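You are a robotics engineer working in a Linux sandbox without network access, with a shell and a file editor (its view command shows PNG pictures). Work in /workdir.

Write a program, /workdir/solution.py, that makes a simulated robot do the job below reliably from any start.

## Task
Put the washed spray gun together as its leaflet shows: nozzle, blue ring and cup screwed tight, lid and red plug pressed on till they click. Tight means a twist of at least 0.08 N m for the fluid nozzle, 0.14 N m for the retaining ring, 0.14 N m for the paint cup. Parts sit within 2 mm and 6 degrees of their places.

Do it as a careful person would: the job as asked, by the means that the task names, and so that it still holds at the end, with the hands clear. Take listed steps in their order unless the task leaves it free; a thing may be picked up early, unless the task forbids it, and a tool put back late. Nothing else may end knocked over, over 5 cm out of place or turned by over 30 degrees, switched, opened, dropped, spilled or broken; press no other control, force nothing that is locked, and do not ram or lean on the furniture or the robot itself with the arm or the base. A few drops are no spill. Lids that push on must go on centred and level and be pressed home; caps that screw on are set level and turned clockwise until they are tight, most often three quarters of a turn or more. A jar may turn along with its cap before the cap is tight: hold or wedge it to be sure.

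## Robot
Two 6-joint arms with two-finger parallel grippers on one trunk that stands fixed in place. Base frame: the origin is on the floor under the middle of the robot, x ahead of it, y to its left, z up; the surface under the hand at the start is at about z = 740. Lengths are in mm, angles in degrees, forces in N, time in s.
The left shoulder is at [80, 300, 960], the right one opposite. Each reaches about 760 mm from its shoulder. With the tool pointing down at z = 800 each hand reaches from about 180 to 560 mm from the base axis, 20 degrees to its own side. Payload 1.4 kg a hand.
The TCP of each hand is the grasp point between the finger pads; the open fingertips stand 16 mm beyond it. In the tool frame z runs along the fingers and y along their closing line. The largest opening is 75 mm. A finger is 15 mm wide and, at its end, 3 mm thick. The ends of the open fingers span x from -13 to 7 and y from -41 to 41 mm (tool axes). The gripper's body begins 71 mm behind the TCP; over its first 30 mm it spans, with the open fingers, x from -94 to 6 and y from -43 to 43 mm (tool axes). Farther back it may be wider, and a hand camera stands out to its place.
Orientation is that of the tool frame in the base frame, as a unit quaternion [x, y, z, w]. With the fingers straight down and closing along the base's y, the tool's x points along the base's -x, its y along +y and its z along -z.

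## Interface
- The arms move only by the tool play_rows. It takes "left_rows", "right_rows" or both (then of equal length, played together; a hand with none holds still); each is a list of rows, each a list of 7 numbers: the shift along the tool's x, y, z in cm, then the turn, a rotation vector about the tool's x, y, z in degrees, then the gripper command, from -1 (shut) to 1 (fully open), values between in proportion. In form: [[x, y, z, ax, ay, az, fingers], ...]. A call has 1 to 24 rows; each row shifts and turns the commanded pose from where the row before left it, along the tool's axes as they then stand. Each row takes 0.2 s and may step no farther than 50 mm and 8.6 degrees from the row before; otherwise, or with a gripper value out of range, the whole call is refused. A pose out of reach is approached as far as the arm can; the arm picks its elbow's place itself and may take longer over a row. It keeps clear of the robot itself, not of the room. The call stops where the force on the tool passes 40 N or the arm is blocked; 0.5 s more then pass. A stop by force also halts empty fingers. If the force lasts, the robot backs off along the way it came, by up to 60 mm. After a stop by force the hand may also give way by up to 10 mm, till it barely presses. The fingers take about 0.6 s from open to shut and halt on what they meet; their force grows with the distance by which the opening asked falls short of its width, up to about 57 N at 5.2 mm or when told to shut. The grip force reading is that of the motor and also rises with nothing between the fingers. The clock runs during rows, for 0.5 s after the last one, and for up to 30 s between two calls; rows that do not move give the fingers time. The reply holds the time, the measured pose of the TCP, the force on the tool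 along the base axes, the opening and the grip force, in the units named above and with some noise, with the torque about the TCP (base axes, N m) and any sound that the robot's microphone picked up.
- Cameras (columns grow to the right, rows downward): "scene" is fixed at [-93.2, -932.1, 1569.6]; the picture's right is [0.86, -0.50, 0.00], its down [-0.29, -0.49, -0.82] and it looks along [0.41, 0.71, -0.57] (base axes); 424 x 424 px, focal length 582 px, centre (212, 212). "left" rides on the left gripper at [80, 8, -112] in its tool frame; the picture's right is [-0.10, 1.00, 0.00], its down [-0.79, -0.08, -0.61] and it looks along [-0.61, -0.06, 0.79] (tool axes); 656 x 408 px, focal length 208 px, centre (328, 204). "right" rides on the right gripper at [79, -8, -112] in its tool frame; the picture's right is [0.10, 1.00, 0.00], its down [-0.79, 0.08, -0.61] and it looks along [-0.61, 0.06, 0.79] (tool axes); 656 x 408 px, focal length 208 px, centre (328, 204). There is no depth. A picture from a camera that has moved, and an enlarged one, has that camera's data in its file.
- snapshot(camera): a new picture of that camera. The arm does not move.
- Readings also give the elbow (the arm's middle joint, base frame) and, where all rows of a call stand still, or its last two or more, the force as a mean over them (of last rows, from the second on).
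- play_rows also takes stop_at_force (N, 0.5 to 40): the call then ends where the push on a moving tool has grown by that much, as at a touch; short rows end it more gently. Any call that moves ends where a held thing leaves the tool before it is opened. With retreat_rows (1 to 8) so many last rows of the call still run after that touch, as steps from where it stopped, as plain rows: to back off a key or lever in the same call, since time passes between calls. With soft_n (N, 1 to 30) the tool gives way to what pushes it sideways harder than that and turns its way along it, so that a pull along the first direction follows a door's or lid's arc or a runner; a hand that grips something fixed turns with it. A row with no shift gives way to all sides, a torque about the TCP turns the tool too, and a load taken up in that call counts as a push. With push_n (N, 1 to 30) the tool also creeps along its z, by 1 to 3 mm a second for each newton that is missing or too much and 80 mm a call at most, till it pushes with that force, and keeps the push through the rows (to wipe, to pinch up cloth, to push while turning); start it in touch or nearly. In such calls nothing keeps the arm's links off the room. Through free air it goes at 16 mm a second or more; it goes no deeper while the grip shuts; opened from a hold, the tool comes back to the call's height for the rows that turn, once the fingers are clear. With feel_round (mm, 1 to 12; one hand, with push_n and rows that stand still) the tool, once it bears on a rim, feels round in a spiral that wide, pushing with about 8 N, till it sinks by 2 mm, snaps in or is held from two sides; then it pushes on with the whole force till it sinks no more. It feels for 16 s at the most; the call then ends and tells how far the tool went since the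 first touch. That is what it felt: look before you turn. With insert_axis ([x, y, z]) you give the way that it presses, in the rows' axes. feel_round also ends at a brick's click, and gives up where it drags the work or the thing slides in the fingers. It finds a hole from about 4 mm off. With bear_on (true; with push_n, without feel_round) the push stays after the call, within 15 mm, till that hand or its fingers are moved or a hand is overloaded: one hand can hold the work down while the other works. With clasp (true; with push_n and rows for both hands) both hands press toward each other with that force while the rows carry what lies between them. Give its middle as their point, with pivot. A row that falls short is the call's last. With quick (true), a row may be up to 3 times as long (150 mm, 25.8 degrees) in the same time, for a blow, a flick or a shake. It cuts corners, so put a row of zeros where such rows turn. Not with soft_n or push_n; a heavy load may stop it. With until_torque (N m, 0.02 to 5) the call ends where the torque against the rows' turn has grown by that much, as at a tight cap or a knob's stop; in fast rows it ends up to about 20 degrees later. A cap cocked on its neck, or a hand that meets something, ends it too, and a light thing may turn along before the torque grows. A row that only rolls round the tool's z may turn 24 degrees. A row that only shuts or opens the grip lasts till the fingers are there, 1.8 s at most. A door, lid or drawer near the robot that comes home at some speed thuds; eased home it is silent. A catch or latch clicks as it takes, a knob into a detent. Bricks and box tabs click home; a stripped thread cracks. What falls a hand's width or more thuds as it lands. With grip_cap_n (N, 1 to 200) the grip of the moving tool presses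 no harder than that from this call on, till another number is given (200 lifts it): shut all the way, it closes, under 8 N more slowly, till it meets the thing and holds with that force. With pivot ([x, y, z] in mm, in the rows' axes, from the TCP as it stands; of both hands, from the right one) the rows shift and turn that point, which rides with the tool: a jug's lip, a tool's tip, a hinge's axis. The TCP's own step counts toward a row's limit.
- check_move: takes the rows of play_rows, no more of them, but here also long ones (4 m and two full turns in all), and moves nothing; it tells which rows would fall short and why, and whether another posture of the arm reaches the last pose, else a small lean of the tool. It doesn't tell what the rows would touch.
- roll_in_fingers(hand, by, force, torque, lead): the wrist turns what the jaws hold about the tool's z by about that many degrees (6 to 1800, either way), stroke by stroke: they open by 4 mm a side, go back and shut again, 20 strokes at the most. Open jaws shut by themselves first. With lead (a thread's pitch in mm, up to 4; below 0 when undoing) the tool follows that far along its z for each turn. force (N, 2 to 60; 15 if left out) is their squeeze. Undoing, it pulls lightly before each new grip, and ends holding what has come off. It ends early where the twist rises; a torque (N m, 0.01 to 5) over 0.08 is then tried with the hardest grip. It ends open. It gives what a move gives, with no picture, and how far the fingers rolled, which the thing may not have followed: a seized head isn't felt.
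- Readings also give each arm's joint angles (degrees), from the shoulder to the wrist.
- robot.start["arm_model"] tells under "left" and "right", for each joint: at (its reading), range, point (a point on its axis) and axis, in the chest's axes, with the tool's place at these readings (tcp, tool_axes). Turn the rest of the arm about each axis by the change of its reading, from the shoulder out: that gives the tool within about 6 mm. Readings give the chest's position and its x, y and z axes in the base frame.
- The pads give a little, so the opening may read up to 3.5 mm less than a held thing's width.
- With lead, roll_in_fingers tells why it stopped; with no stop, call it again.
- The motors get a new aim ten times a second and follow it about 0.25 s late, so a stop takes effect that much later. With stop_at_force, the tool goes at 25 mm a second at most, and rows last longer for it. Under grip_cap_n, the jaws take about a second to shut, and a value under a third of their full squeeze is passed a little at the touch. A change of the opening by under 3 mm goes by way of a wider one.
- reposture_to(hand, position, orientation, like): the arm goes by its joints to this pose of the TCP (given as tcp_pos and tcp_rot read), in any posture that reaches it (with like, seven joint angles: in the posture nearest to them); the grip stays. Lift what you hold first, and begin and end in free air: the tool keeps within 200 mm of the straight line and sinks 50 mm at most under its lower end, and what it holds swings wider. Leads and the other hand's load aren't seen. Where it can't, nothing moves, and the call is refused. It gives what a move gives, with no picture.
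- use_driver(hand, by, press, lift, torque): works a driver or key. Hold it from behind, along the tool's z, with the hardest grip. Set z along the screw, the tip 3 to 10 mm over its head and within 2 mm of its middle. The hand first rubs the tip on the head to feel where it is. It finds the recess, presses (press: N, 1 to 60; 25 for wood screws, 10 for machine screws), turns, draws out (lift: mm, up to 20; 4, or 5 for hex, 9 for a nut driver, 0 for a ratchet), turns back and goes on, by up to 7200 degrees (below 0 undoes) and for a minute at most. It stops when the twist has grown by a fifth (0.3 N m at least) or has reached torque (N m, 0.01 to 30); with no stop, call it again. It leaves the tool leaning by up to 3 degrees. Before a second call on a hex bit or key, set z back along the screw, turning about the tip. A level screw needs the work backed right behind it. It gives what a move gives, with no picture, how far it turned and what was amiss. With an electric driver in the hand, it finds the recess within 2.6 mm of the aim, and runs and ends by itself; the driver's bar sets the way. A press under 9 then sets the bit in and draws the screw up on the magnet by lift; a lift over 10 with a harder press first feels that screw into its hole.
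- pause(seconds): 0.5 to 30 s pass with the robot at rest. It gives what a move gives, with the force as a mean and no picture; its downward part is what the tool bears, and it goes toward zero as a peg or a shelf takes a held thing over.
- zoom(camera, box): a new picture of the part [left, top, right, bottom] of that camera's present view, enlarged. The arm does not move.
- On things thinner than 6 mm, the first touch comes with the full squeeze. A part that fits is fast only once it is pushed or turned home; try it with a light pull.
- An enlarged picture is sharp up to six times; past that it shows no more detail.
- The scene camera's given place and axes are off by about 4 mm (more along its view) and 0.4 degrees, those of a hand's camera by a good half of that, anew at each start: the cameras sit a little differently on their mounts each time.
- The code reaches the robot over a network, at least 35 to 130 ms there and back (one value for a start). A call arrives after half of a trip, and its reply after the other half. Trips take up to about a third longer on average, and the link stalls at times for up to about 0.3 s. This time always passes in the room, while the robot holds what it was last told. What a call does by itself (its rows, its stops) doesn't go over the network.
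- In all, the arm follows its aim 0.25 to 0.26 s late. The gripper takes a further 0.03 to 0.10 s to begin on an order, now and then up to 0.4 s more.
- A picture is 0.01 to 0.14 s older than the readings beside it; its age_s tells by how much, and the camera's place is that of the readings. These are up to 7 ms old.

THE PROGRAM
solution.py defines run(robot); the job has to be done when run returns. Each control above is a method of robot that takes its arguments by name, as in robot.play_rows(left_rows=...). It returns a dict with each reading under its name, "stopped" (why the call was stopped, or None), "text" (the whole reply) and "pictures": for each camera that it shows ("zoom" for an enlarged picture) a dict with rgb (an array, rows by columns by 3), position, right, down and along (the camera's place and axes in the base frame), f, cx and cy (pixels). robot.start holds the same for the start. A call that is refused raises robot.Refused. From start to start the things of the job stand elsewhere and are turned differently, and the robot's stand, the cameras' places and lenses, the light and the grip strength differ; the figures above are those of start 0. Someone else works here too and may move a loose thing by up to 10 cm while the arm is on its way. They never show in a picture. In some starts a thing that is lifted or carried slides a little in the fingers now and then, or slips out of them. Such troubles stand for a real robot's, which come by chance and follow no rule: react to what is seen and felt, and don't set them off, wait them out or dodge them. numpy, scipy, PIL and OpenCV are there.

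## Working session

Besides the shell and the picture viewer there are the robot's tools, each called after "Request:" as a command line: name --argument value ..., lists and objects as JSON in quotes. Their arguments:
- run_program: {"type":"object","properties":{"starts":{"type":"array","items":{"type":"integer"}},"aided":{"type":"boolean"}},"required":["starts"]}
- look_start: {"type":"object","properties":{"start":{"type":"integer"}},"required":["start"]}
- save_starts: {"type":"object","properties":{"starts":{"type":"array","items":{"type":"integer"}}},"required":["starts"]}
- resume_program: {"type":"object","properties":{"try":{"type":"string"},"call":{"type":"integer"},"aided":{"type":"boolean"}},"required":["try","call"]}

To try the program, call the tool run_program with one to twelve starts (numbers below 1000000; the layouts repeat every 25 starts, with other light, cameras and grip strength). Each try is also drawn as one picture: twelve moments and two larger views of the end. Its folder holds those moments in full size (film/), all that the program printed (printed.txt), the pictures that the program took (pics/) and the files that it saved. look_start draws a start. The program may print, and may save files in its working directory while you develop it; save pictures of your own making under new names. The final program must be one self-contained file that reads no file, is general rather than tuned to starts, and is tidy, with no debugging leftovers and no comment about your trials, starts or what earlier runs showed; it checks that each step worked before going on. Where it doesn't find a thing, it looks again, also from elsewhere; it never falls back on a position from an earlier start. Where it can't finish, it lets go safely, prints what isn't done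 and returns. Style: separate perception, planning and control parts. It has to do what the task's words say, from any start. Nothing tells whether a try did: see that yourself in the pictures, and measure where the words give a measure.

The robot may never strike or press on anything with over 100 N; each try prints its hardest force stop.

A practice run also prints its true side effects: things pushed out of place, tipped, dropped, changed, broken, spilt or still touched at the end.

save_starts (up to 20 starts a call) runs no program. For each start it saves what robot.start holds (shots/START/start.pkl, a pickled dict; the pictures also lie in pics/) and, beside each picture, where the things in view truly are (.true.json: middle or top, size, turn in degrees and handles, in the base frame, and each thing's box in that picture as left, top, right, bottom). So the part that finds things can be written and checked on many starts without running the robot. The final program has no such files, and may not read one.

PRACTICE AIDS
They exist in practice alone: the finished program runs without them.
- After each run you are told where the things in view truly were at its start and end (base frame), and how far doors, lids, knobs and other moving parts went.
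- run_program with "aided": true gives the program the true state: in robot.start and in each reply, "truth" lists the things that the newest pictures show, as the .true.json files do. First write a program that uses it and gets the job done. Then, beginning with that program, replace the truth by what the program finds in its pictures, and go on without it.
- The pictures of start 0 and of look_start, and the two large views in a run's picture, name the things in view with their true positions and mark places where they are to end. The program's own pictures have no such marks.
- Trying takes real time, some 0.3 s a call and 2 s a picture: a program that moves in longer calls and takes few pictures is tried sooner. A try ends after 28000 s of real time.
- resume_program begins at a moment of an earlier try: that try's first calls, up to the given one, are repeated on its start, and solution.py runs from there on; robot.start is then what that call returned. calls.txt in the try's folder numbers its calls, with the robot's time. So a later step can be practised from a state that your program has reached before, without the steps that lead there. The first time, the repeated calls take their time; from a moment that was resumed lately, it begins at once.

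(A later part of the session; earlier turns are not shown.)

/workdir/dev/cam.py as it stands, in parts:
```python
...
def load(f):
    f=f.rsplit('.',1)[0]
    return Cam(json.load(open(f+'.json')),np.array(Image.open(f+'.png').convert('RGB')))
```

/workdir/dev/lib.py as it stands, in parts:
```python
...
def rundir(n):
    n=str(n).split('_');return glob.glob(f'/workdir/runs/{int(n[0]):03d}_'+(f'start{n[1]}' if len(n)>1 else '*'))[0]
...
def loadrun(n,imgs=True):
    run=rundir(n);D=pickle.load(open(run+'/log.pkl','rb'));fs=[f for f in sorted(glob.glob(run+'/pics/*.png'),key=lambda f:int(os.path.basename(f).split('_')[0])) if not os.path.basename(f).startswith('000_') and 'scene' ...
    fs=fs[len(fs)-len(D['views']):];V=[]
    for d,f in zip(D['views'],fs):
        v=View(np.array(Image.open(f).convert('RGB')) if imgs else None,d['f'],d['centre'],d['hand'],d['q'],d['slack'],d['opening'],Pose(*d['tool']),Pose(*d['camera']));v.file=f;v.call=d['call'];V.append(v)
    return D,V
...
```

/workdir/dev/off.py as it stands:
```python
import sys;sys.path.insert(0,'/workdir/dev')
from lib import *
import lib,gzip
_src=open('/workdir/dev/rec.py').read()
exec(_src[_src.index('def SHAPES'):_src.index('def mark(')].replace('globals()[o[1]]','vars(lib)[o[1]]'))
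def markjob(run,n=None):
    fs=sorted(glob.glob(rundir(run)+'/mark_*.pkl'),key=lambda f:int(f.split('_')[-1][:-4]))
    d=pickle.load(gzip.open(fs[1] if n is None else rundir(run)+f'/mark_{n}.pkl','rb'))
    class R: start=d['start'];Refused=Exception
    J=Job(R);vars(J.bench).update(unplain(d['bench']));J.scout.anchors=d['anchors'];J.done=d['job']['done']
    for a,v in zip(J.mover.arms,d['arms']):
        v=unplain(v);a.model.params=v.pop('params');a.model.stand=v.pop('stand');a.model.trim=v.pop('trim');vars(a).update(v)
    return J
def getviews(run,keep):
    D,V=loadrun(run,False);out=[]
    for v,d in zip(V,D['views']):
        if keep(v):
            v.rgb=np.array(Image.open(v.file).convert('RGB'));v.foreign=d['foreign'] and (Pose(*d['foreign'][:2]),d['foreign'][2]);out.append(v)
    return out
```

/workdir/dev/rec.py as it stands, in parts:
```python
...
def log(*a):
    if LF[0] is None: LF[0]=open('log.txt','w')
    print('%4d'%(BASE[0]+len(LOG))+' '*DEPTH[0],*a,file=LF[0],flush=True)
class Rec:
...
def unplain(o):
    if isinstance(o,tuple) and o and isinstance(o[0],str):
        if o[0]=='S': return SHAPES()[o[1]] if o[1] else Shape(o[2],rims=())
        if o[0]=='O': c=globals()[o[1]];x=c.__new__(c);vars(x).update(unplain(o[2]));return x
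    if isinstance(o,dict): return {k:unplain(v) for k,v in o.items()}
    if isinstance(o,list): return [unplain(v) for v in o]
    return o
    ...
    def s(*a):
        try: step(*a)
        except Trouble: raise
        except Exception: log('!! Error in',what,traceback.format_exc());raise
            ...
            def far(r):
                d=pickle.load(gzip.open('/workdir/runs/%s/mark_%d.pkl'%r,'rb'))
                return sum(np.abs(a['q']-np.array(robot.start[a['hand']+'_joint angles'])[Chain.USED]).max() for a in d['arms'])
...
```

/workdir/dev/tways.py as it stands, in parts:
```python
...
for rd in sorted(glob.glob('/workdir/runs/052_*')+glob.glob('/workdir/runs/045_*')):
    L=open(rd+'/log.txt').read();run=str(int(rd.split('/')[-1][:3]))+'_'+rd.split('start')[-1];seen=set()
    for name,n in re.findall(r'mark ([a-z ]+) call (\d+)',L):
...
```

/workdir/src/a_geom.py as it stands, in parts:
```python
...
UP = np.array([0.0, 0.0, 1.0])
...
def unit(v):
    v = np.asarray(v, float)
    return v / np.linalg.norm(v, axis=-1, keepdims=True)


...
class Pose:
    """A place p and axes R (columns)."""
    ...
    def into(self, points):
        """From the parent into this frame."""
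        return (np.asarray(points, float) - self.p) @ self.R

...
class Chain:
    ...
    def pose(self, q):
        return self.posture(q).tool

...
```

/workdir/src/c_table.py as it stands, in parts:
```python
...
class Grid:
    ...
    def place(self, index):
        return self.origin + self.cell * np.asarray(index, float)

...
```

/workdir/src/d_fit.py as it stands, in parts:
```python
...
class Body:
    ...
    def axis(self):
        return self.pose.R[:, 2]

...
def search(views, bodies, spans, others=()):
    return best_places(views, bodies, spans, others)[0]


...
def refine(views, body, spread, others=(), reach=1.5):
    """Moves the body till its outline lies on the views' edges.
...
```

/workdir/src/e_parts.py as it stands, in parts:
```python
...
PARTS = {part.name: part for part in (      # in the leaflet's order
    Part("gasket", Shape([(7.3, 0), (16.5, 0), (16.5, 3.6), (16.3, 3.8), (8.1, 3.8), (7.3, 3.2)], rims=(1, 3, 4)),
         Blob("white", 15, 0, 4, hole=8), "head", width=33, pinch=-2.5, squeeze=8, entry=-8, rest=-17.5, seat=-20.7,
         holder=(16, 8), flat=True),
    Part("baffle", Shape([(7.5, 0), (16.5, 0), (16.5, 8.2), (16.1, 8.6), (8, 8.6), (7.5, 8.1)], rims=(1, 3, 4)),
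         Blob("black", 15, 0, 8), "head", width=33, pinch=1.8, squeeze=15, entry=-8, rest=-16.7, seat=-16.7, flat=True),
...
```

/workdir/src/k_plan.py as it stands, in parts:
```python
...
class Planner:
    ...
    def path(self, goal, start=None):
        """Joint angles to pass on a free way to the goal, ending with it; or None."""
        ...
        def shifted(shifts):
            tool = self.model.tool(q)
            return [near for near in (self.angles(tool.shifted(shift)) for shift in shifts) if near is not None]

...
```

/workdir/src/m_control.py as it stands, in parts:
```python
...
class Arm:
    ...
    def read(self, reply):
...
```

View /tmp/m.png

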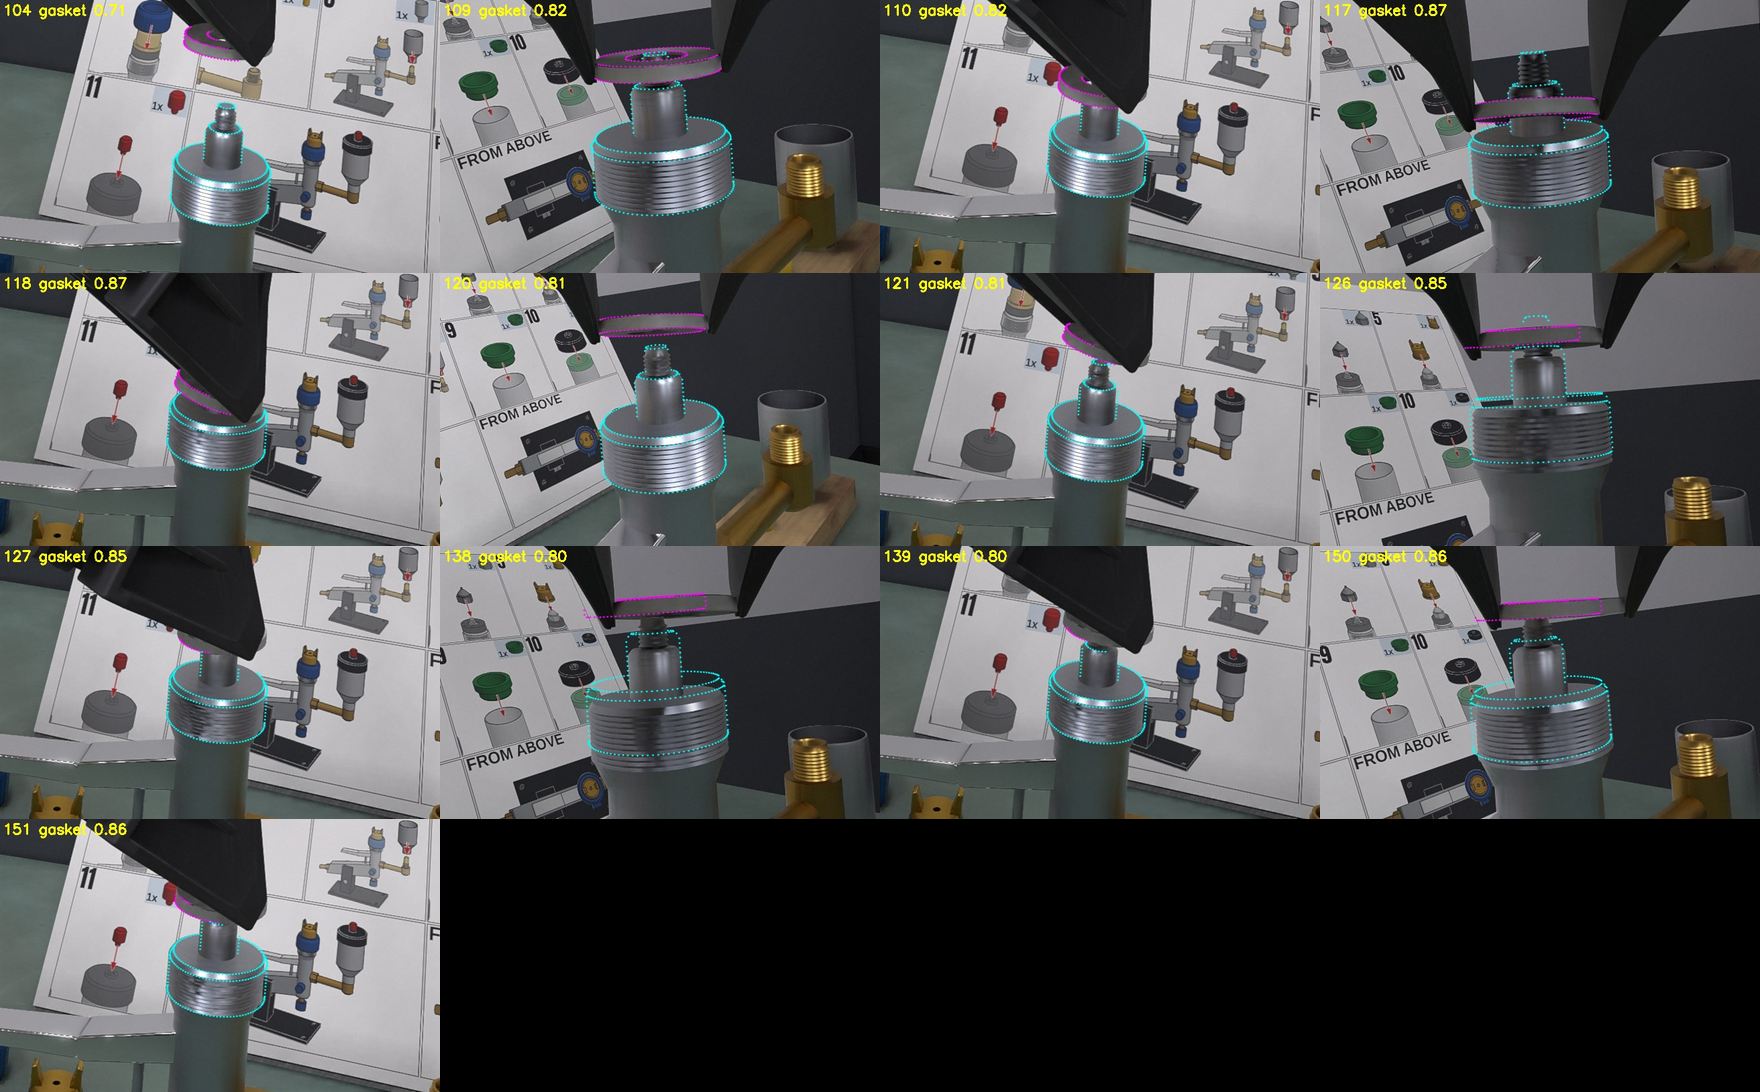

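```bash
cd /workdir && cat > dev/trel.py <<'EOF'
import sys;sys.path.insert(0,'/workdir/dev')
from off import *
import re,collections
Y=collections.defaultdict(list);S=collections.defaultdict(list);T=collections.defaultdict(list)
for rd in sorted(glob.glob('/workdir/runs/04[4-5]_*')+glob.glob('/workdir/runs/05[23]_*')):
    D=pickle.load(open(rd+'/log.pkl','rb'));V={v['call']:v for v in D['views']};tag=rd.split('/')[-1].replace('start','')
    L=open(rd+'/log.txt').read().split('\n');sup={int(l[:4]):(float(re.search(r' s([\d.]+) n',l)[1]),L[i+1]) for i,l in enumerate(L) if 'relate:' in l}
    for c in D['cases']:
        b=unplain(c['out']);name=c['out'][2]['shape'][1];v=V[c['calls'][0]];s,nxt=sup[c['calls'][1]]
        if c['spans'][0]==10: Y[name].append((Pose(*v['tool']).into(b.middle)[1],s,tag,c['calls'][0],np.degrees(np.arcsin(b.axis@v['tool'][1][:,1]))))
        elif 'is_seated: True' in nxt: S[name].append((s,tag,c['calls'][0]))
        if c['spans'][0]==10 and 'set_on:' in nxt: T[name].append((b.tilt,tag))
for n in PARTS:
    y=np.array([x[0] for x in Y[n]]);r=np.array([x[4] for x in Y[n]]);print(n,'y',np.percentile(y,[1,10,50,90,99]).round(1),'roll',np.percentile(r,[1,10,50,90,99]).round(1),'held sup',np.percentile([x[1] for x in Y[n]],[2,10,50]).round(2),[(round(x[0],1),x[1],x[2],x[3]) for x in Y[n] if abs(x[0])>2.5][:6])
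    print('    seated',np.percentile([x[0] for x in S[n]],[0,10,50,90]).round(2),sorted(S[n])[:3],'tilt',np.round(sorted(t for t,_ in T[n])[-4:],1))
EOF
python3 dev/trel.py; cat src/d_fit.py | sed -n 95,324p
```

```text
gasket y [-2.1 -0.5  0.1  1.   7.6] roll [-5.5 -1.4 -0.   0.6  0.9] held sup [0.43 0.6  0.82] [(np.float64(-2.5), 0.5, '044_40', 134), (np.float64(5.4), 0.85, '053_215', 126), (np.float64(7.5), 0.8, '053_215', 138), (np.float64(5.8), 0.86, '053_215', 150), (np.float64(5.3), 0.43, '053_215', 163), (np.float64(5.3), 0.41, '053_215', 166)]
    seated [0.49 0.73 0.8  0.85] [(0.49, '053_215', 236), (0.69, '052_113', 125), (0.7, '045_65', 138)] tilt [0.8 2.  2.4 3.2]
baffle y [-0.8 -0.4  0.   0.5  1.1] roll [-1.9 -0.5  0.   0.6  1. ] held sup [0.55 0.63 0.75] []
    seated [0.61 0.68 0.74 0.8 ] [(0.61, '044_43', 186), (0.61, '045_45', 187), (0.68, '045_65', 269)] tilt [1.2 1.2 1.2 3.2]
nozzle y [-0.8 -0.5  0.   0.6  1. ] roll [-1.4 -0.6 -0.   0.6  1.1] held sup [0.58 0.65 0.74] []
    seated [0.59 0.62 0.67 0.71] [(0.59, '044_23', 304), (0.59, '052_113', 282), (0.61, '052_118', 296)] tilt [1.2 1.3 1.7 2. ]
air cap y [-0.9 -0.3  0.2  0.7  1. ] roll [-0.5 -0.3  0.   0.6  1.2] held sup [0.48 0.53 0.63] []
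    seated [0.49 0.56 0.62 0.69] [(0.49, '053_201', 442), (0.5, '052_113', 533), (0.52, '045_68', 337)] tilt [0.6 0.7 0.8 1.1]
ring y [-0.7 -0.4  0.2  0.9  2. ] roll [-0.5 -0.2  0.2  0.6  1. ] held sup [0.44 0.5  0.63] [(np.float64(2.6), 0.63, '045_68', 356)]
    seated [0.53 0.58 0.62 0.72] [(0.53, '044_43', 511), (0.55, '052_113', 530), (0.57, '052_112', 554)] tilt [0.8 1.8 2.7 3.1]
filter y [-0.8 -0.4  0.1  0.5  0.7] roll [-0.8 -0.4  0.1  0.7  1.1] held sup [0.56 0.62 0.73] []
    seated [0.52 0.59 0.68 0.76] [(0.52, '044_21', 506), (0.58, '045_68', 510), (0.58, '052_118', 540)] tilt [1.2 1.6 1.7 1.7]
cup y [-0.4 -0.4  0.1  0.6  0.7] roll [-1.6 -1.1 -0.4  0.2  0.5] held sup [0.49 0.52 0.68] []
    seated [0.48 0.52 0.61 0.66] [(0.48, '045_68', 650), (0.51, '044_19', 660), (0.51, '044_21', 607)] tilt [0.5 0.5 0.5 0.6]
strainer y [-0.6 -0.4  0.1  0.7  1. ] roll [-0.4 -0.2  0.2  0.6  1.3] held sup [0.49 0.52 0.61] []
    seated [0.52 0.54 0.65 0.85] [(0.52, '044_19', 705), (0.52, '052_113', 726), (0.53, '044_22', 747)] tilt [0.5 0.5 0.6 0.8]
lid y [-0.6 -0.3  0.1  0.4  0.8] roll [-1.1 -0.1  0.2  0.7  1. ] held sup [0.5  0.53 0.62] []
    seated [0.51 0.55 0.62 0.72] [(0.51, '044_22', 794), (0.52, '052_122', 774), (0.54, '052_113', 769)] tilt [1.  1.  1.5 3.8]
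plug y [-0.6 -0.4  0.1  0.6  0.8] roll [-1.3 -0.4 -0.1  0.7  1.6] held sup [0.51 0.53 0.63] []
    seated [0.49 0.51 0.58 0.66] [(0.49, '044_43', 814), (0.5, '045_68', 764), (0.5, '052_118', 853)] tilt [1.4 1.5 1.7 1.8]

    @property
    def axis(self):
        return self.pose.R[:, 2]

    @property
    def yaw(self):
        return bearing(self.pose.R[:, 0])

    @property
    def tilt(self):
        return angle_between(self.axis, UP)

    @property
    def lies(self):
        return self.tilt > 45

    @property
    def on_head(self):
        return self.tilt > 155

    @property
    def lowest(self):
        """The height of its lowest point."""
        return self.pose.p[2] + (self.shape.profile @ [-np.sin(self.tilt * RAD), self.axis[2]]).min()

    def shifted(self, by):
        return Body(self.shape, self.pose.shifted(by))

    def turned(self, by):
        return Body(self.shape, self.pose.turned(by, self.middle))

    def turns(self, axis, angles):
        return [self.turned(axis * angle) for angle in angles]

    def spins(self, step=7.5):
        """The body in all its turns about its own axis that look different."""
        return self.turns(self.axis, np.arange(0, max(self.shape.period, 1), step))


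class Stack:
    """Bodies that sit on one another and are fitted as one shape."""
    period = 0.0

    def __init__(self, members):
        self.members = members
        self.bottom = min(m.pose.p[2] + m.shape.bottom for m in members)
        self.top = max(m.pose.p[2] + m.shape.top for m in members)
        self.radius = max(m.shape.radius for m in members)
        self.middle = np.array([0, 0, (self.bottom + self.top) / 2])
        self.reach = np.hypot(self.radius, (self.top - self.bottom) / 2)

    def hides(self, local, eye, core=False, but=None):
        hidden = np.zeros(len(local), bool)
        for m in self.members:
            if m is not but:
                hidden |= m.shape.hides(m.pose.into(local), m.pose.into(eye), core)
        return hidden

    def outline(self, eye, spacing):
        points, ways = [], []
        for m in self.members:
            local, along = m.shape.outline(m.pose.into(eye), spacing)
            seen = ~self.hides(m.pose.out(local), eye, core=True, but=m)
            points.append(m.pose.out(local[seen]))
            ways.append(along[seen] @ m.pose.R.T)
        return np.vstack(points), np.vstack(ways)


def upright(place, yaw=0.0):
    return Pose(np.array(place, float), turn([0, 0, yaw]))


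def hand_hides(tool, opening, eye, points, clearance=1.0):
    """Which points a hand hides from the eye."""
    hidden = np.zeros(len(points), bool)
    local, eye = tool.into(points), tool.into(eye)
    for solid in hand_solids(opening):
        faces = ConvexHull(solid).equations
        at_eye, at_point = faces[:, :3] @ eye + faces[:, 3] - clearance, local @ faces[:, :3].T + faces[:, 3] - clearance
        with np.errstate(divide="ignore", invalid="ignore"):
            crossing = at_eye / (at_eye - at_point)
        enters = np.where(at_eye > 0, np.where(at_point > 0, np.inf, crossing), 0).max(1)
        leaves = np.where((at_eye <= 0) & (at_point > 0), crossing, 1).min(1)
        hidden |= enters < leaves
    return hidden


def in_sight(view, points, others=()):
    """Which points are in the picture, hidden neither by a hand nor by these other bodies."""
    pixels, depth = view.project(points)
    seen = (depth > 20) & view.shows(pixels, 3)
    for tool, opening in [(view.tool, view.opening)] + [view.foreign] * bool(view.foreign):
        seen &= ~hand_hides(tool, opening, view.camera.p, points)
    for other in others:
        seen &= ~other.shape.hides(other.pose.into(points), other.pose.into(view.camera.p))
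    return seen


def seen_outline(view, body, spacing, others=()):
    """The body's edge points in the base frame that the view shows, their pixels and the edge normals there."""
    local, ways = body.shape.outline(body.pose.into(view.camera.p), spacing)
    points = body.pose.out(local)
    pixels, depth = view.project(points)
    along = view.project(points + 0.05 * ways @ body.pose.R.T)[0] - pixels
    keep = in_sight(view, points, others) & (np.linalg.norm(along, axis=1) > 0.01 * view.f / np.abs(depth))
    along = unit(along[keep])
    return points[keep], pixels[keep], np.c_[along[:, 1], -along[:, 0]]


def toned(view, blur):
    """The picture with its dark tones spread, smoothed."""
    return cv2.GaussianBlur(np.sqrt(view.rgb.astype(np.float32) + 6), (0, 0), blur)


def sample(image, pixels):
    return cv2.remap(image, pixels.astype(np.float32), None, cv2.INTER_LINEAR, borderMode=cv2.BORDER_REPLICATE)


class EdgeMap:
    """How strongly an edge of each direction runs through each place of a view, from 0 to 1."""
    BINS = 12

    def __init__(self, view, shrink):
        self.shrink = max(1.0, shrink)
        image = toned(view, 0.7 * self.shrink)
        size = (np.array(image.shape[1::-1]) / self.shrink).astype(int)
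        image = sample(image, np.dstack(np.meshgrid(np.arange(size[0]), np.arange(size[1]))) * self.shrink)
        gx, gy = (cv2.Sobel(image, -1, dx, 1 - dx, scale=1 / 8) for dx in (1, 0))
        across = [np.linalg.norm(gx * np.cos(a) + gy * np.sin(a), axis=2) for a in np.arange(self.BINS) * np.pi / self.BINS]
        faint = max(0.12, 3 * np.percentile(across[0], 40))
        maps = []
        for n in range(self.BINS):
            clean = np.maximum(across[n] - 1.5 * across[(n + self.BINS // 2) % self.BINS], 0)
            maps.append(np.pad(clean / (clean + faint), 1))
        self.maps = np.array(maps)

    def response(self, pixels, normals, moves):
        """The summed response of an outline under each of these moves (pixels)."""
        bins = np.round(np.arctan2(normals[:, 1], normals[:, 0]) / np.pi * self.BINS).astype(int) % self.BINS
        steps, index = np.unique(np.round(moves / self.shrink) @ [1, 1j], return_inverse=True)
        cells = np.round(pixels / self.shrink + np.c_[steps.real, steps.imag][:, None]).astype(int) + 1
        cells = np.clip(cells, 0, np.array(self.maps.shape[:0:-1]) - 1)
        return self.maps[bins, cells[..., 1], cells[..., 0]].sum(1)[index]


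def best_places(views, bodies, spans, others=(), fineness=28):
    """The trial bodies, each moved by up to the spans along x, y and z to where its outline meets the most edges; the best first."""
    cell = float(np.clip(bodies[0].shape.reach, 10, 28)) / fineness
    maps = [EdgeMap(view, cell * view.f / max(view.project(bodies[0].middle)[1], 20)) for view in views]
    shifts = np.stack(np.meshgrid(*[cell * np.arange(-int(span / cell), int(span / cell) + 1) for span in spans]), -1).reshape(-1, 3)
    far = ((shifts / (np.array(spans) + 1e-6)) ** 2).sum(1)
    shifts, far = shifts[far <= 1], far[far <= 1]
    found = []
    for body in bodies:
        scores = -0.03 * far
        for view, edges in zip(views, maps):
            _, pixels, normals = seen_outline(view, body, min(2.5 * cell, 3), others)
            moves = view.project(body.middle + shifts)[0] - view.project(body.middle)[0]
            scores += edges.response(pixels, normals, moves) / max(len(pixels), 20) / len(views)
        found.append((scores.max(), body.shifted(shifts[scores.argmax()])))
    return [body for _, body in sorted(found, key=lambda pair: -pair[0])]


def search(views, bodies, spans, others=()):
    return best_places(views, bodies, spans, others)[0]


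def edge_candidates(image, pixels, normals, reach, width):
    """For each outline point, the offsets along its normal and the strengths of its three best edges."""
    offsets = np.arange(-np.ceil(reach) - 1.5, np.ceil(reach) + 2, 0.5)
    line = pixels[:, None] + normals[:, None] * offsets[:, None]
    along = np.c_[-normals[:, 1], normals[:, 0]][:, None]
    colours = sum(sample(image, line + along * s * width) for s in (-1, -0.5, 0, 0.5, 1)) / 5
    slope = np.linalg.norm(colours[:, 2:] - colours[:, :-2], axis=2)
    before, here, after = slope[:, :-2], slope[:, 1:-1], slope[:, 2:]
    peaks = np.where((here > before) & (here >= after), here, 0)
    top = np.argsort(-peaks, axis=1)[:, :3]
    before, here, after, peaks = (np.take_along_axis(a, top, 1) for a in (before, here, after, peaks))
    finer = 0.25 * (after - before) / np.maximum(2 * here - before - after, 1e-6)
    faint = max(0.05, 2.5 * np.percentile(slope, 30))
    return offsets[2:-2][top] + np.clip(finer, -0.25, 0.25), peaks ** 2 / (peaks ** 2 + faint ** 2)


@dataclass
class Fit:
    body: Body
    support: float      # the share of the outline that lies on edges
    count: int          # how many outline points were in sight


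def refine(views, body, spread, others=(), reach=1.5):
    """Moves the body till its outline lies on the views' edges.

    spread: how far its middle may shift along x, y, z and it may turn about its own axes. reach: how far to look for edges.
    """
    first = body
    firmness = np.diag((np.array(spread, float) * [1, 1, 1, 1, 1, bool(body.shape.period)] + 1e-3) ** -2)
    firmness[3:, 3:] = body.pose.R @ firmness[3:, 3:] @ body.pose.R.T
    spacing = float(np.clip(body.shape.reach / 30, 0.35, 1.0))
    scales = [view.f / max(view.project(body.middle)[1], 20) for view in views]
    images = [toned(view, float(np.clip(0.13 * scale, 0.7, 1.2))) for view, scale in zip(views, scales)]
    for wide in (reach, 0.6 * reach, 0.6, 0.45):
        rows, offsets, strengths, tolerance = [], [], [], []
        for view, image, scale in zip(views, images, scales):
            points, pixels, normals = seen_outline(view, body, spacing, others)
            if len(points) == 0:
                continue
            local = view.camera.into(points)
            pull = np.c_[normals, -(normals * local[:, :2]).sum(1) / local[:, 2]] / local[:, 2:] @ view.camera.R.T * view.f / scale
            rows.append(np.c_[pull, np.cross(points - body.middle, pull) * RAD])
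            found, strength = edge_candidates(image, pixels, normals, max(wide * scale, 2), 0.5 * spacing * scale)
            offsets.append(found / scale)
            strengths.append(strength)
            tolerance.append(np.full(len(points), max(0.12, 0.45 / scale)))
        if sum(map(len, rows)) < 10:
            return Fit(first, 0.0, 0)
        votes = np.concatenate([np.full(len(r), 1 / max(len(r), 50)) for r in rows])     # each view counts alike
        rows, offsets, strengths, tolerance = (np.concatenate(a) for a in (rows, offsets, strengths, tolerance))
        so_far = np.r_[body.middle - first.middle, rotvec(body.pose.R @ first.pose.R.T)]
        change = np.zeros(6)
        for share in (0.6, 0.45, 0.33, 0.25, 0.18, 0.18):
            sigma = np.maximum(tolerance, share * wide)[:, None]
            likely = strengths * np.exp(-0.5 * ((offsets - (rows @ change)[:, None]) / sigma) ** 2)
            weights = likely / (likely.sum(1, keepdims=True) + 0.15) / (3 * sigma) ** 2
            information = rows.T @ (rows * weights.sum(1)[:, None]) + firmness
            change = np.linalg.solve(information, rows.T @ (weights * offsets).sum(1) - firmness @ so_far)
        body = body.turned(change[3:]).shifted(change[:3])
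    near = np.abs(offsets - (rows @ change)[:, None]) < 2 * tolerance[:, None]
    return Fit(body, float(np.average((strengths * near).max(1), weights=votes)), len(rows))
```

```bash
cd /workdir && cat > dev/tanch.py <<'EOF'
import sys;sys.path.insert(0,'/workdir/dev')
from off import *
for run in sys.argv[1:]:
    D=pickle.load(open(rundir(run)+'/log.pkl','rb'));calls={k for c in D['cases'] for k in c['calls']}
    _,V=loadrun(run,False);V={v.call:(v,d) for v,d in zip(V,D['views'])};gains=[]
    for c in D['cases']:
        others=unplain(c['others']);b=unplain(c['out']);place=others[-1];oth=others[:-1]+[b.shifted(1.5*UP)]
        for k in c['calls']:
            v,d=V[k];v.rgb=np.array(Image.open(v.file).convert('RGB'));v.foreign=d['foreign'] and (Pose(*d['foreign'][:2]),d['foreign'][2])
            ray=unit(place.middle-v.camera.p);across=np.eye(3)-np.outer(ray,ray)
            near=refine([v],place,[1,1,1,0,0,0],oth,reach=1.0)
            f=search([v],[place],(11,)*3,oth);far=refine([v],place.shifted(across@(f.pose.p-place.pose.p)),[1,1,1,0,0,0],oth,reach=1.0)
            dist=np.linalg.norm(across@(far.body.pose.p-near.body.pose.p))
            if dist>0.8: print(run,k,c['out'][2]['shape'][1],'dist %.1f near %.2f far %.2f'%(dist,near.support,far.support),flush=True)
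            v.rgb=None
EOF
(timeout 280 python3 dev/tanch.py 53_215 52_118 52_113 > /tmp/a1.txt &  timeout 280 python3 dev/tanch.py 52_121 52_122 45_68 > /tmp/a2.txt; wait); cat /tmp/a1.txt /tmp/a2.txt | head -70
```

```text
53_215 126 gasket dist 1.7 near 0.55 far 0.45
53_215 138 gasket dist 3.9 near 0.55 far 0.84
53_215 150 gasket dist 2.2 near 0.52 far 0.81
53_215 196 gasket dist 4.5 near 0.46 far 0.49
52_113 142 baffle dist 1.6 near 0.29 far 0.56
52_113 196 nozzle dist 2.0 near 0.33 far 0.72
52_121 127 gasket dist 5.4 near 0.69 far 0.51
52_121 175 baffle dist 3.0 near 0.68 far 0.51
52_121 656 cup dist 1.2 near 0.82 far 0.64
52_122 690 cup dist 0.8 near 0.68 far 0.58
45_68 146 baffle dist 2.5 near 0.31 far 0.67
45_68 323 air cap dist 2.2 near 0.52 far 0.38
45_68 650 cup dist 0.9 near 0.70 far 0.43
```

```bash
cd /workdir && f(){ echo "== $1"; sed -n "/EVENT dropped $2/,\$p" runs/053_start$1/log.txt | grep -E "EVENT|!!|way_to_move|spot_fallen: $2|take:|lay_down |>> |Error|pick |miss|spot_part: $2.*(left|right) guess.*s0" | grep -v "torque grew" | cut -c1-${4:-215} | head -$3; }; f 206 "air cap" 30;  f 201 cup 22; f 200 filter 14
```

```text
== 206
 393  EVENT dropped air cap [518.71  62.06 876.09] 
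 394  !! TROUBLE air cap the part slipped out of the fingers
 464    spot_part: air cap left guess [603.83 171.09 736.91] -> NONE (Fit(air cap[601.98 171.5  737.46] y2.1 t0.0 s0.30 n434) c0.92) 
 466    spot_part: air cap left guess [603.83 171.09 736.91] -> NONE (Fit(air cap[602.82 174.3  736.73] y90.8 t0.0 s0.31 n436) c0.92) 
 466    spot_fallen: air cap [603.83 171.09 736.91] Fit(air cap[612.74 166.41 753.82] y-125.3 t97.5 s0.70 n402.0) h147 
 466  way_to_move: [left Grasp(air cap[612.74 166.41 753.82] y-125.3 t97.5 take -33 lean 37 open 40.6 lift [ 0.    0.   47.14] put 0 span []) Grasp(air cap[359.25  44.27 753.82] y-35.1 t97.5 take 57 lean 37 open 40.
 466  pick left Grasp(air cap[612.74 166.41 753.82] y-125.3 t97.5 take -33 lean 37 open 40.6 lift [ 0.    0.   47.14] put 0 span [])
 469   spot_part: air cap left guess [612.74 166.41 753.82] -> [ 0.5  -1.07 -1.11] y-125 s0.76 n397 c0.84 
 473   spot_part: air cap left guess [613.24 165.34 752.71] -> [ 0.24 -0.07  0.02] y-125 s0.83 n425 c0.84 
 474   take: op31.6 F[ 3.7 -0.5  1.3]
 476   EVENT slip ['']
 476      >> stopped in row 6 (left hand): the held thing left the tool
 476   !! pick the part slipped out of the fingers
 476  !! TROUBLE air cap the part slipped out of the fingers
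 546    spot_part: air cap left guess [613.4  168.28 736.91] -> NONE (Fit(air cap[610.3  169.45 736.92] y73.2 t0.0 s0.29 n411) c0.92) 
 548    spot_part: air cap left guess [613.4  168.28 736.91] -> NONE (Fit(air cap[611.37 168.93 737.28] y18.8 t0.0 s0.30 n402) c0.92) 
 548    spot_fallen: air cap [613.4  168.28 736.91] Fit(air cap[610.31 169.09 772.22] y-132.3 t178.1 s0.74 n357.0) h-13 
 548  way_to_move: [left Grasp(air cap[610.31 169.09 772.22] y-132.3 t178.1 take -13 lean 37 open 40.6 lift [ 0.    0.   34.79] put 0 span []) Grasp(air cap[349.59  30.38 761.28] y-161.9 t178.1 take -43 lean 37 open
 548  pick left Grasp(air cap[610.31 169.09 772.22] y-132.3 t178.1 take -13 lean 37 open 40.6 lift [ 0.    0.   34.79] put 0 span [])
 551   spot_part: air cap left guess [610.31 169.09 772.22] -> [ 0.07 -1.07 -1.37] y-133 s0.77 n362 c0.65 
 556   spot_part: air cap left guess [610.38 168.02 770.85] -> [0.82 0.7  0.42] y-133 s0.84 n370 c0.65 
 561   !! take the fingers did not get the air cap
 561   !! pick the fingers did not get the air cap
 561  !! TROUBLE air cap the fingers did not get the air cap
 631    spot_part: air cap left guess [612.89 167.72 736.91] -> NONE (Fit(air cap[610.06 168.81 736.77] y75.8 t0.0 s0.33 n404) c0.91) 
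 633    spot_part: air cap left guess [612.89 167.72 736.91] -> NONE (Fit(air cap[609.52 169.43 737.2 ] y59.6 t0.0 s0.27 n401) c0.91) 
 633    spot_fallen: air cap [612.89 167.72 736.91] Fit(air cap[611.36 167.79 771.87] y47.8 t179.9 s0.64 n356.5) h16 
 633  way_to_move: [left Grasp(air cap[611.36 167.79 771.87] y47.8 t179.9 take 7 lean 37 open 40.6 lift [ 0.    0.   34.42] put 0 span []) Grasp(air cap[349.98  30.01 760.92] y-1.7 t179.9 take -43 lean 37 open 40.6 
 633  pick left Grasp(air cap[611.36 167.79 771.87] y47.8 t179.9 take 7 lean 37 open 40.6 lift [ 0.    0.   34.42] put 0 span [])
 636   spot_part: air cap left guess [611.36 167.79 771.87] -> [-1.01 -0.48 -0.55] y46 s0.70 n349 c0.64 
== 201
 715  EVENT dropped cup [ 502.8  -209.77  906.81] 
 716  !! TROUBLE cup the part slipped out of the fingers
 779    spot_part: cup right guess [ 502.36 -150.06  742.48] -> NONE (Fit(cup[ 490.43 -144.23  742.73] y0.0 t0.3 s0.30 n438) c0.91) 
 779    spot_part: cup right guess [ 502.36 -150.06  734.48] -> NONE (Fit(cup[ 484.18 -159.76  735.03] y0.0 t0.0 s0.29 n552) c0.91) 
 781    spot_part: cup right guess [ 502.36 -150.06  742.48] -> NONE (Fit(cup[ 504.87 -127.58  742.36] y0.0 t1.4 s0.28 n431) c0.91) 
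 781    spot_part: cup right guess [ 502.36 -150.06  734.48] -> NONE (Fit(cup[ 483.29 -143.97  735.02] y0.0 t0.0 s0.27 n552) c0.91) 
 781    spot_fallen: cup [ 502.36 -150.06  734.48] Fit(cup[ 515.89 -185.19  759.93] y32.3 t90.1 s0.68 n424.5) h122 
 781  way_to_move: [right Grasp(cup[ 515.89 -185.19  759.93] y32.3 t90.1 take -58 lean -20 open 62.0 lift [ 0.    0.   52.35] put 0 span []) Grasp(cup[371.   -96.95 759.56] y29.7 t90.1 take -60 lean -20 open 62.0 li
 781  pick right Grasp(cup[ 515.89 -185.19  759.93] y32.3 t90.1 take -58 lean -20 open 62.0 lift [ 0.    0.   52.35] put 0 span [])
 784   spot_part: cup right guess [ 515.89 -185.19  759.93] -> [-0.04  2.87  0.11] y33 s0.66 n311 c0.53 
 789   spot_part: cup right guess [ 515.85 -182.32  760.04] -> NONE (Fit(cup[ 517.15 -184.82  760.85] y35.3 t91.5 s0.38 n332) c0.53) 
 789   !! pick the cup is not where it was
 789  !! TROUBLE cup the cup is not where it was
 852    spot_part: cup right guess [ 497.67 -146.2   742.48] -> NONE (Fit(cup[ 492.69 -150.92  741.21] y0.0 t0.5 s0.29 n480) c0.90) 
 852    spot_part: cup right guess [ 497.67 -146.2   734.48] -> NONE (Fit(cup[ 496.83 -148.1   735.46] y0.0 t0.0 s0.31 n550) c0.90) 
 854    spot_part: cup right guess [ 497.67 -146.2   742.48] -> NONE (Fit(cup[ 482.77 -127.62  742.87] y-0.0 t1.6 s0.30 n275) c0.90) 
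 854    spot_part: cup right guess [ 497.67 -146.2   734.48] -> NONE (Fit(cup[ 495.23 -145.05  734.94] y0.0 t0.0 s0.28 n535) c0.90) 
 854    spot_fallen: cup [ 497.67 -146.2   734.48] Fit(cup[ 515.47 -186.1   760.33] y31.8 t90.5 s0.66 n441.5) h122 
 854  way_to_move: [right Grasp(cup[ 515.47 -186.1   760.33] y31.8 t90.5 take -71 lean -34 open 66.61736382251127 lift [ 0.    0.   50.64] put 0 span []) Grasp(cup[334.83 -50.3  760.21] y-158.8 t90.5 take 98 lean -3
 854  pick right Grasp(cup[ 515.47 -186.1   760.33] y31.8 t90.5 take -71 lean -34 open 66.61736382251127 lift [ 0.    0.   50.64] put 0 span [])
 858   spot_part: cup right guess [ 515.47 -186.1   760.33] -> [ 1.22  1.52 -0.41] y33 s0.68 n250 c0.69 
 863   spot_part: cup right guess [ 516.69 -184.58  759.92] -> [ 0.11 -0.25  0.53] y33 s0.63 n256 c0.69 
== 200
 806  EVENT dropped filter [ 521.6  -230.15  822.76] 
 807  !! TROUBLE filter the part slipped out of the fingers
 808  !! recover a pose is out of reach
 870    spot_part: filter right guess [ 503.92 -237.34  747.83] -> [ 6.27 -0.45  0.43] y-0 s0.54 n163 c0.67 
 870    spot_part: filter right guess [ 503.92 -237.34  736.83] -> NONE (Fit(filter[ 504.27 -231.49  736.39] y0.0 t0.0 s0.36 n210) c0.67) 
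 872    spot_part: filter right guess [ 503.92 -237.34  747.83] -> NONE (Fit(filter[ 508.33 -242.16  748.  ] y0.0 t1.5 s0.34 n153) c0.67) 
 872    spot_part: filter right guess [ 503.92 -237.34  736.83] -> NONE (Fit(filter[ 513.28 -235.9   736.52] y-0.0 t0.0 s0.33 n184) c0.67) 
 872    spot_fallen: filter [ 503.92 -237.34  736.83] Fit(filter[ 499.88 -225.73  764.04] y33.6 t89.6 s0.73 n210.0) h-56 
 872  way_to_move: [right Grasp(filter[ 499.88 -225.73  764.04] y33.6 t89.6 take -43 lean 37 open 28.617363822511262 lift [ 0.    0.   36.04] put 0 span []) Grasp(filter[348.28 -43.89 742.76] y172.4 t89.6 take 96 le
 872  pick right Grasp(filter[ 499.88 -225.73  764.04] y33.6 t89.6 take -43 lean 37 open 28.617363822511262 lift [ 0.    0.   36.04] put 0 span [])
 875   spot_part: filter right guess [ 499.88 -225.73  764.04] -> [-0.09 -0.01  0.27] y32 s0.81 n181 c0.89 
 883   spot_part: filter right guess [ 499.78 -225.73  764.32] -> [ 0.46 -0.31  0.3 ] y32 s0.76 n180 c0.89 
 884   take: op10.7 F[-2.3 -1.2  1.4]
 886  lay_down Grasp(filter[348.28 -43.89 742.76] y172.4 t89.6 take 96 lean 37 open 24.0 lift [ 0.    0.   36.04] put 0 span [])
```

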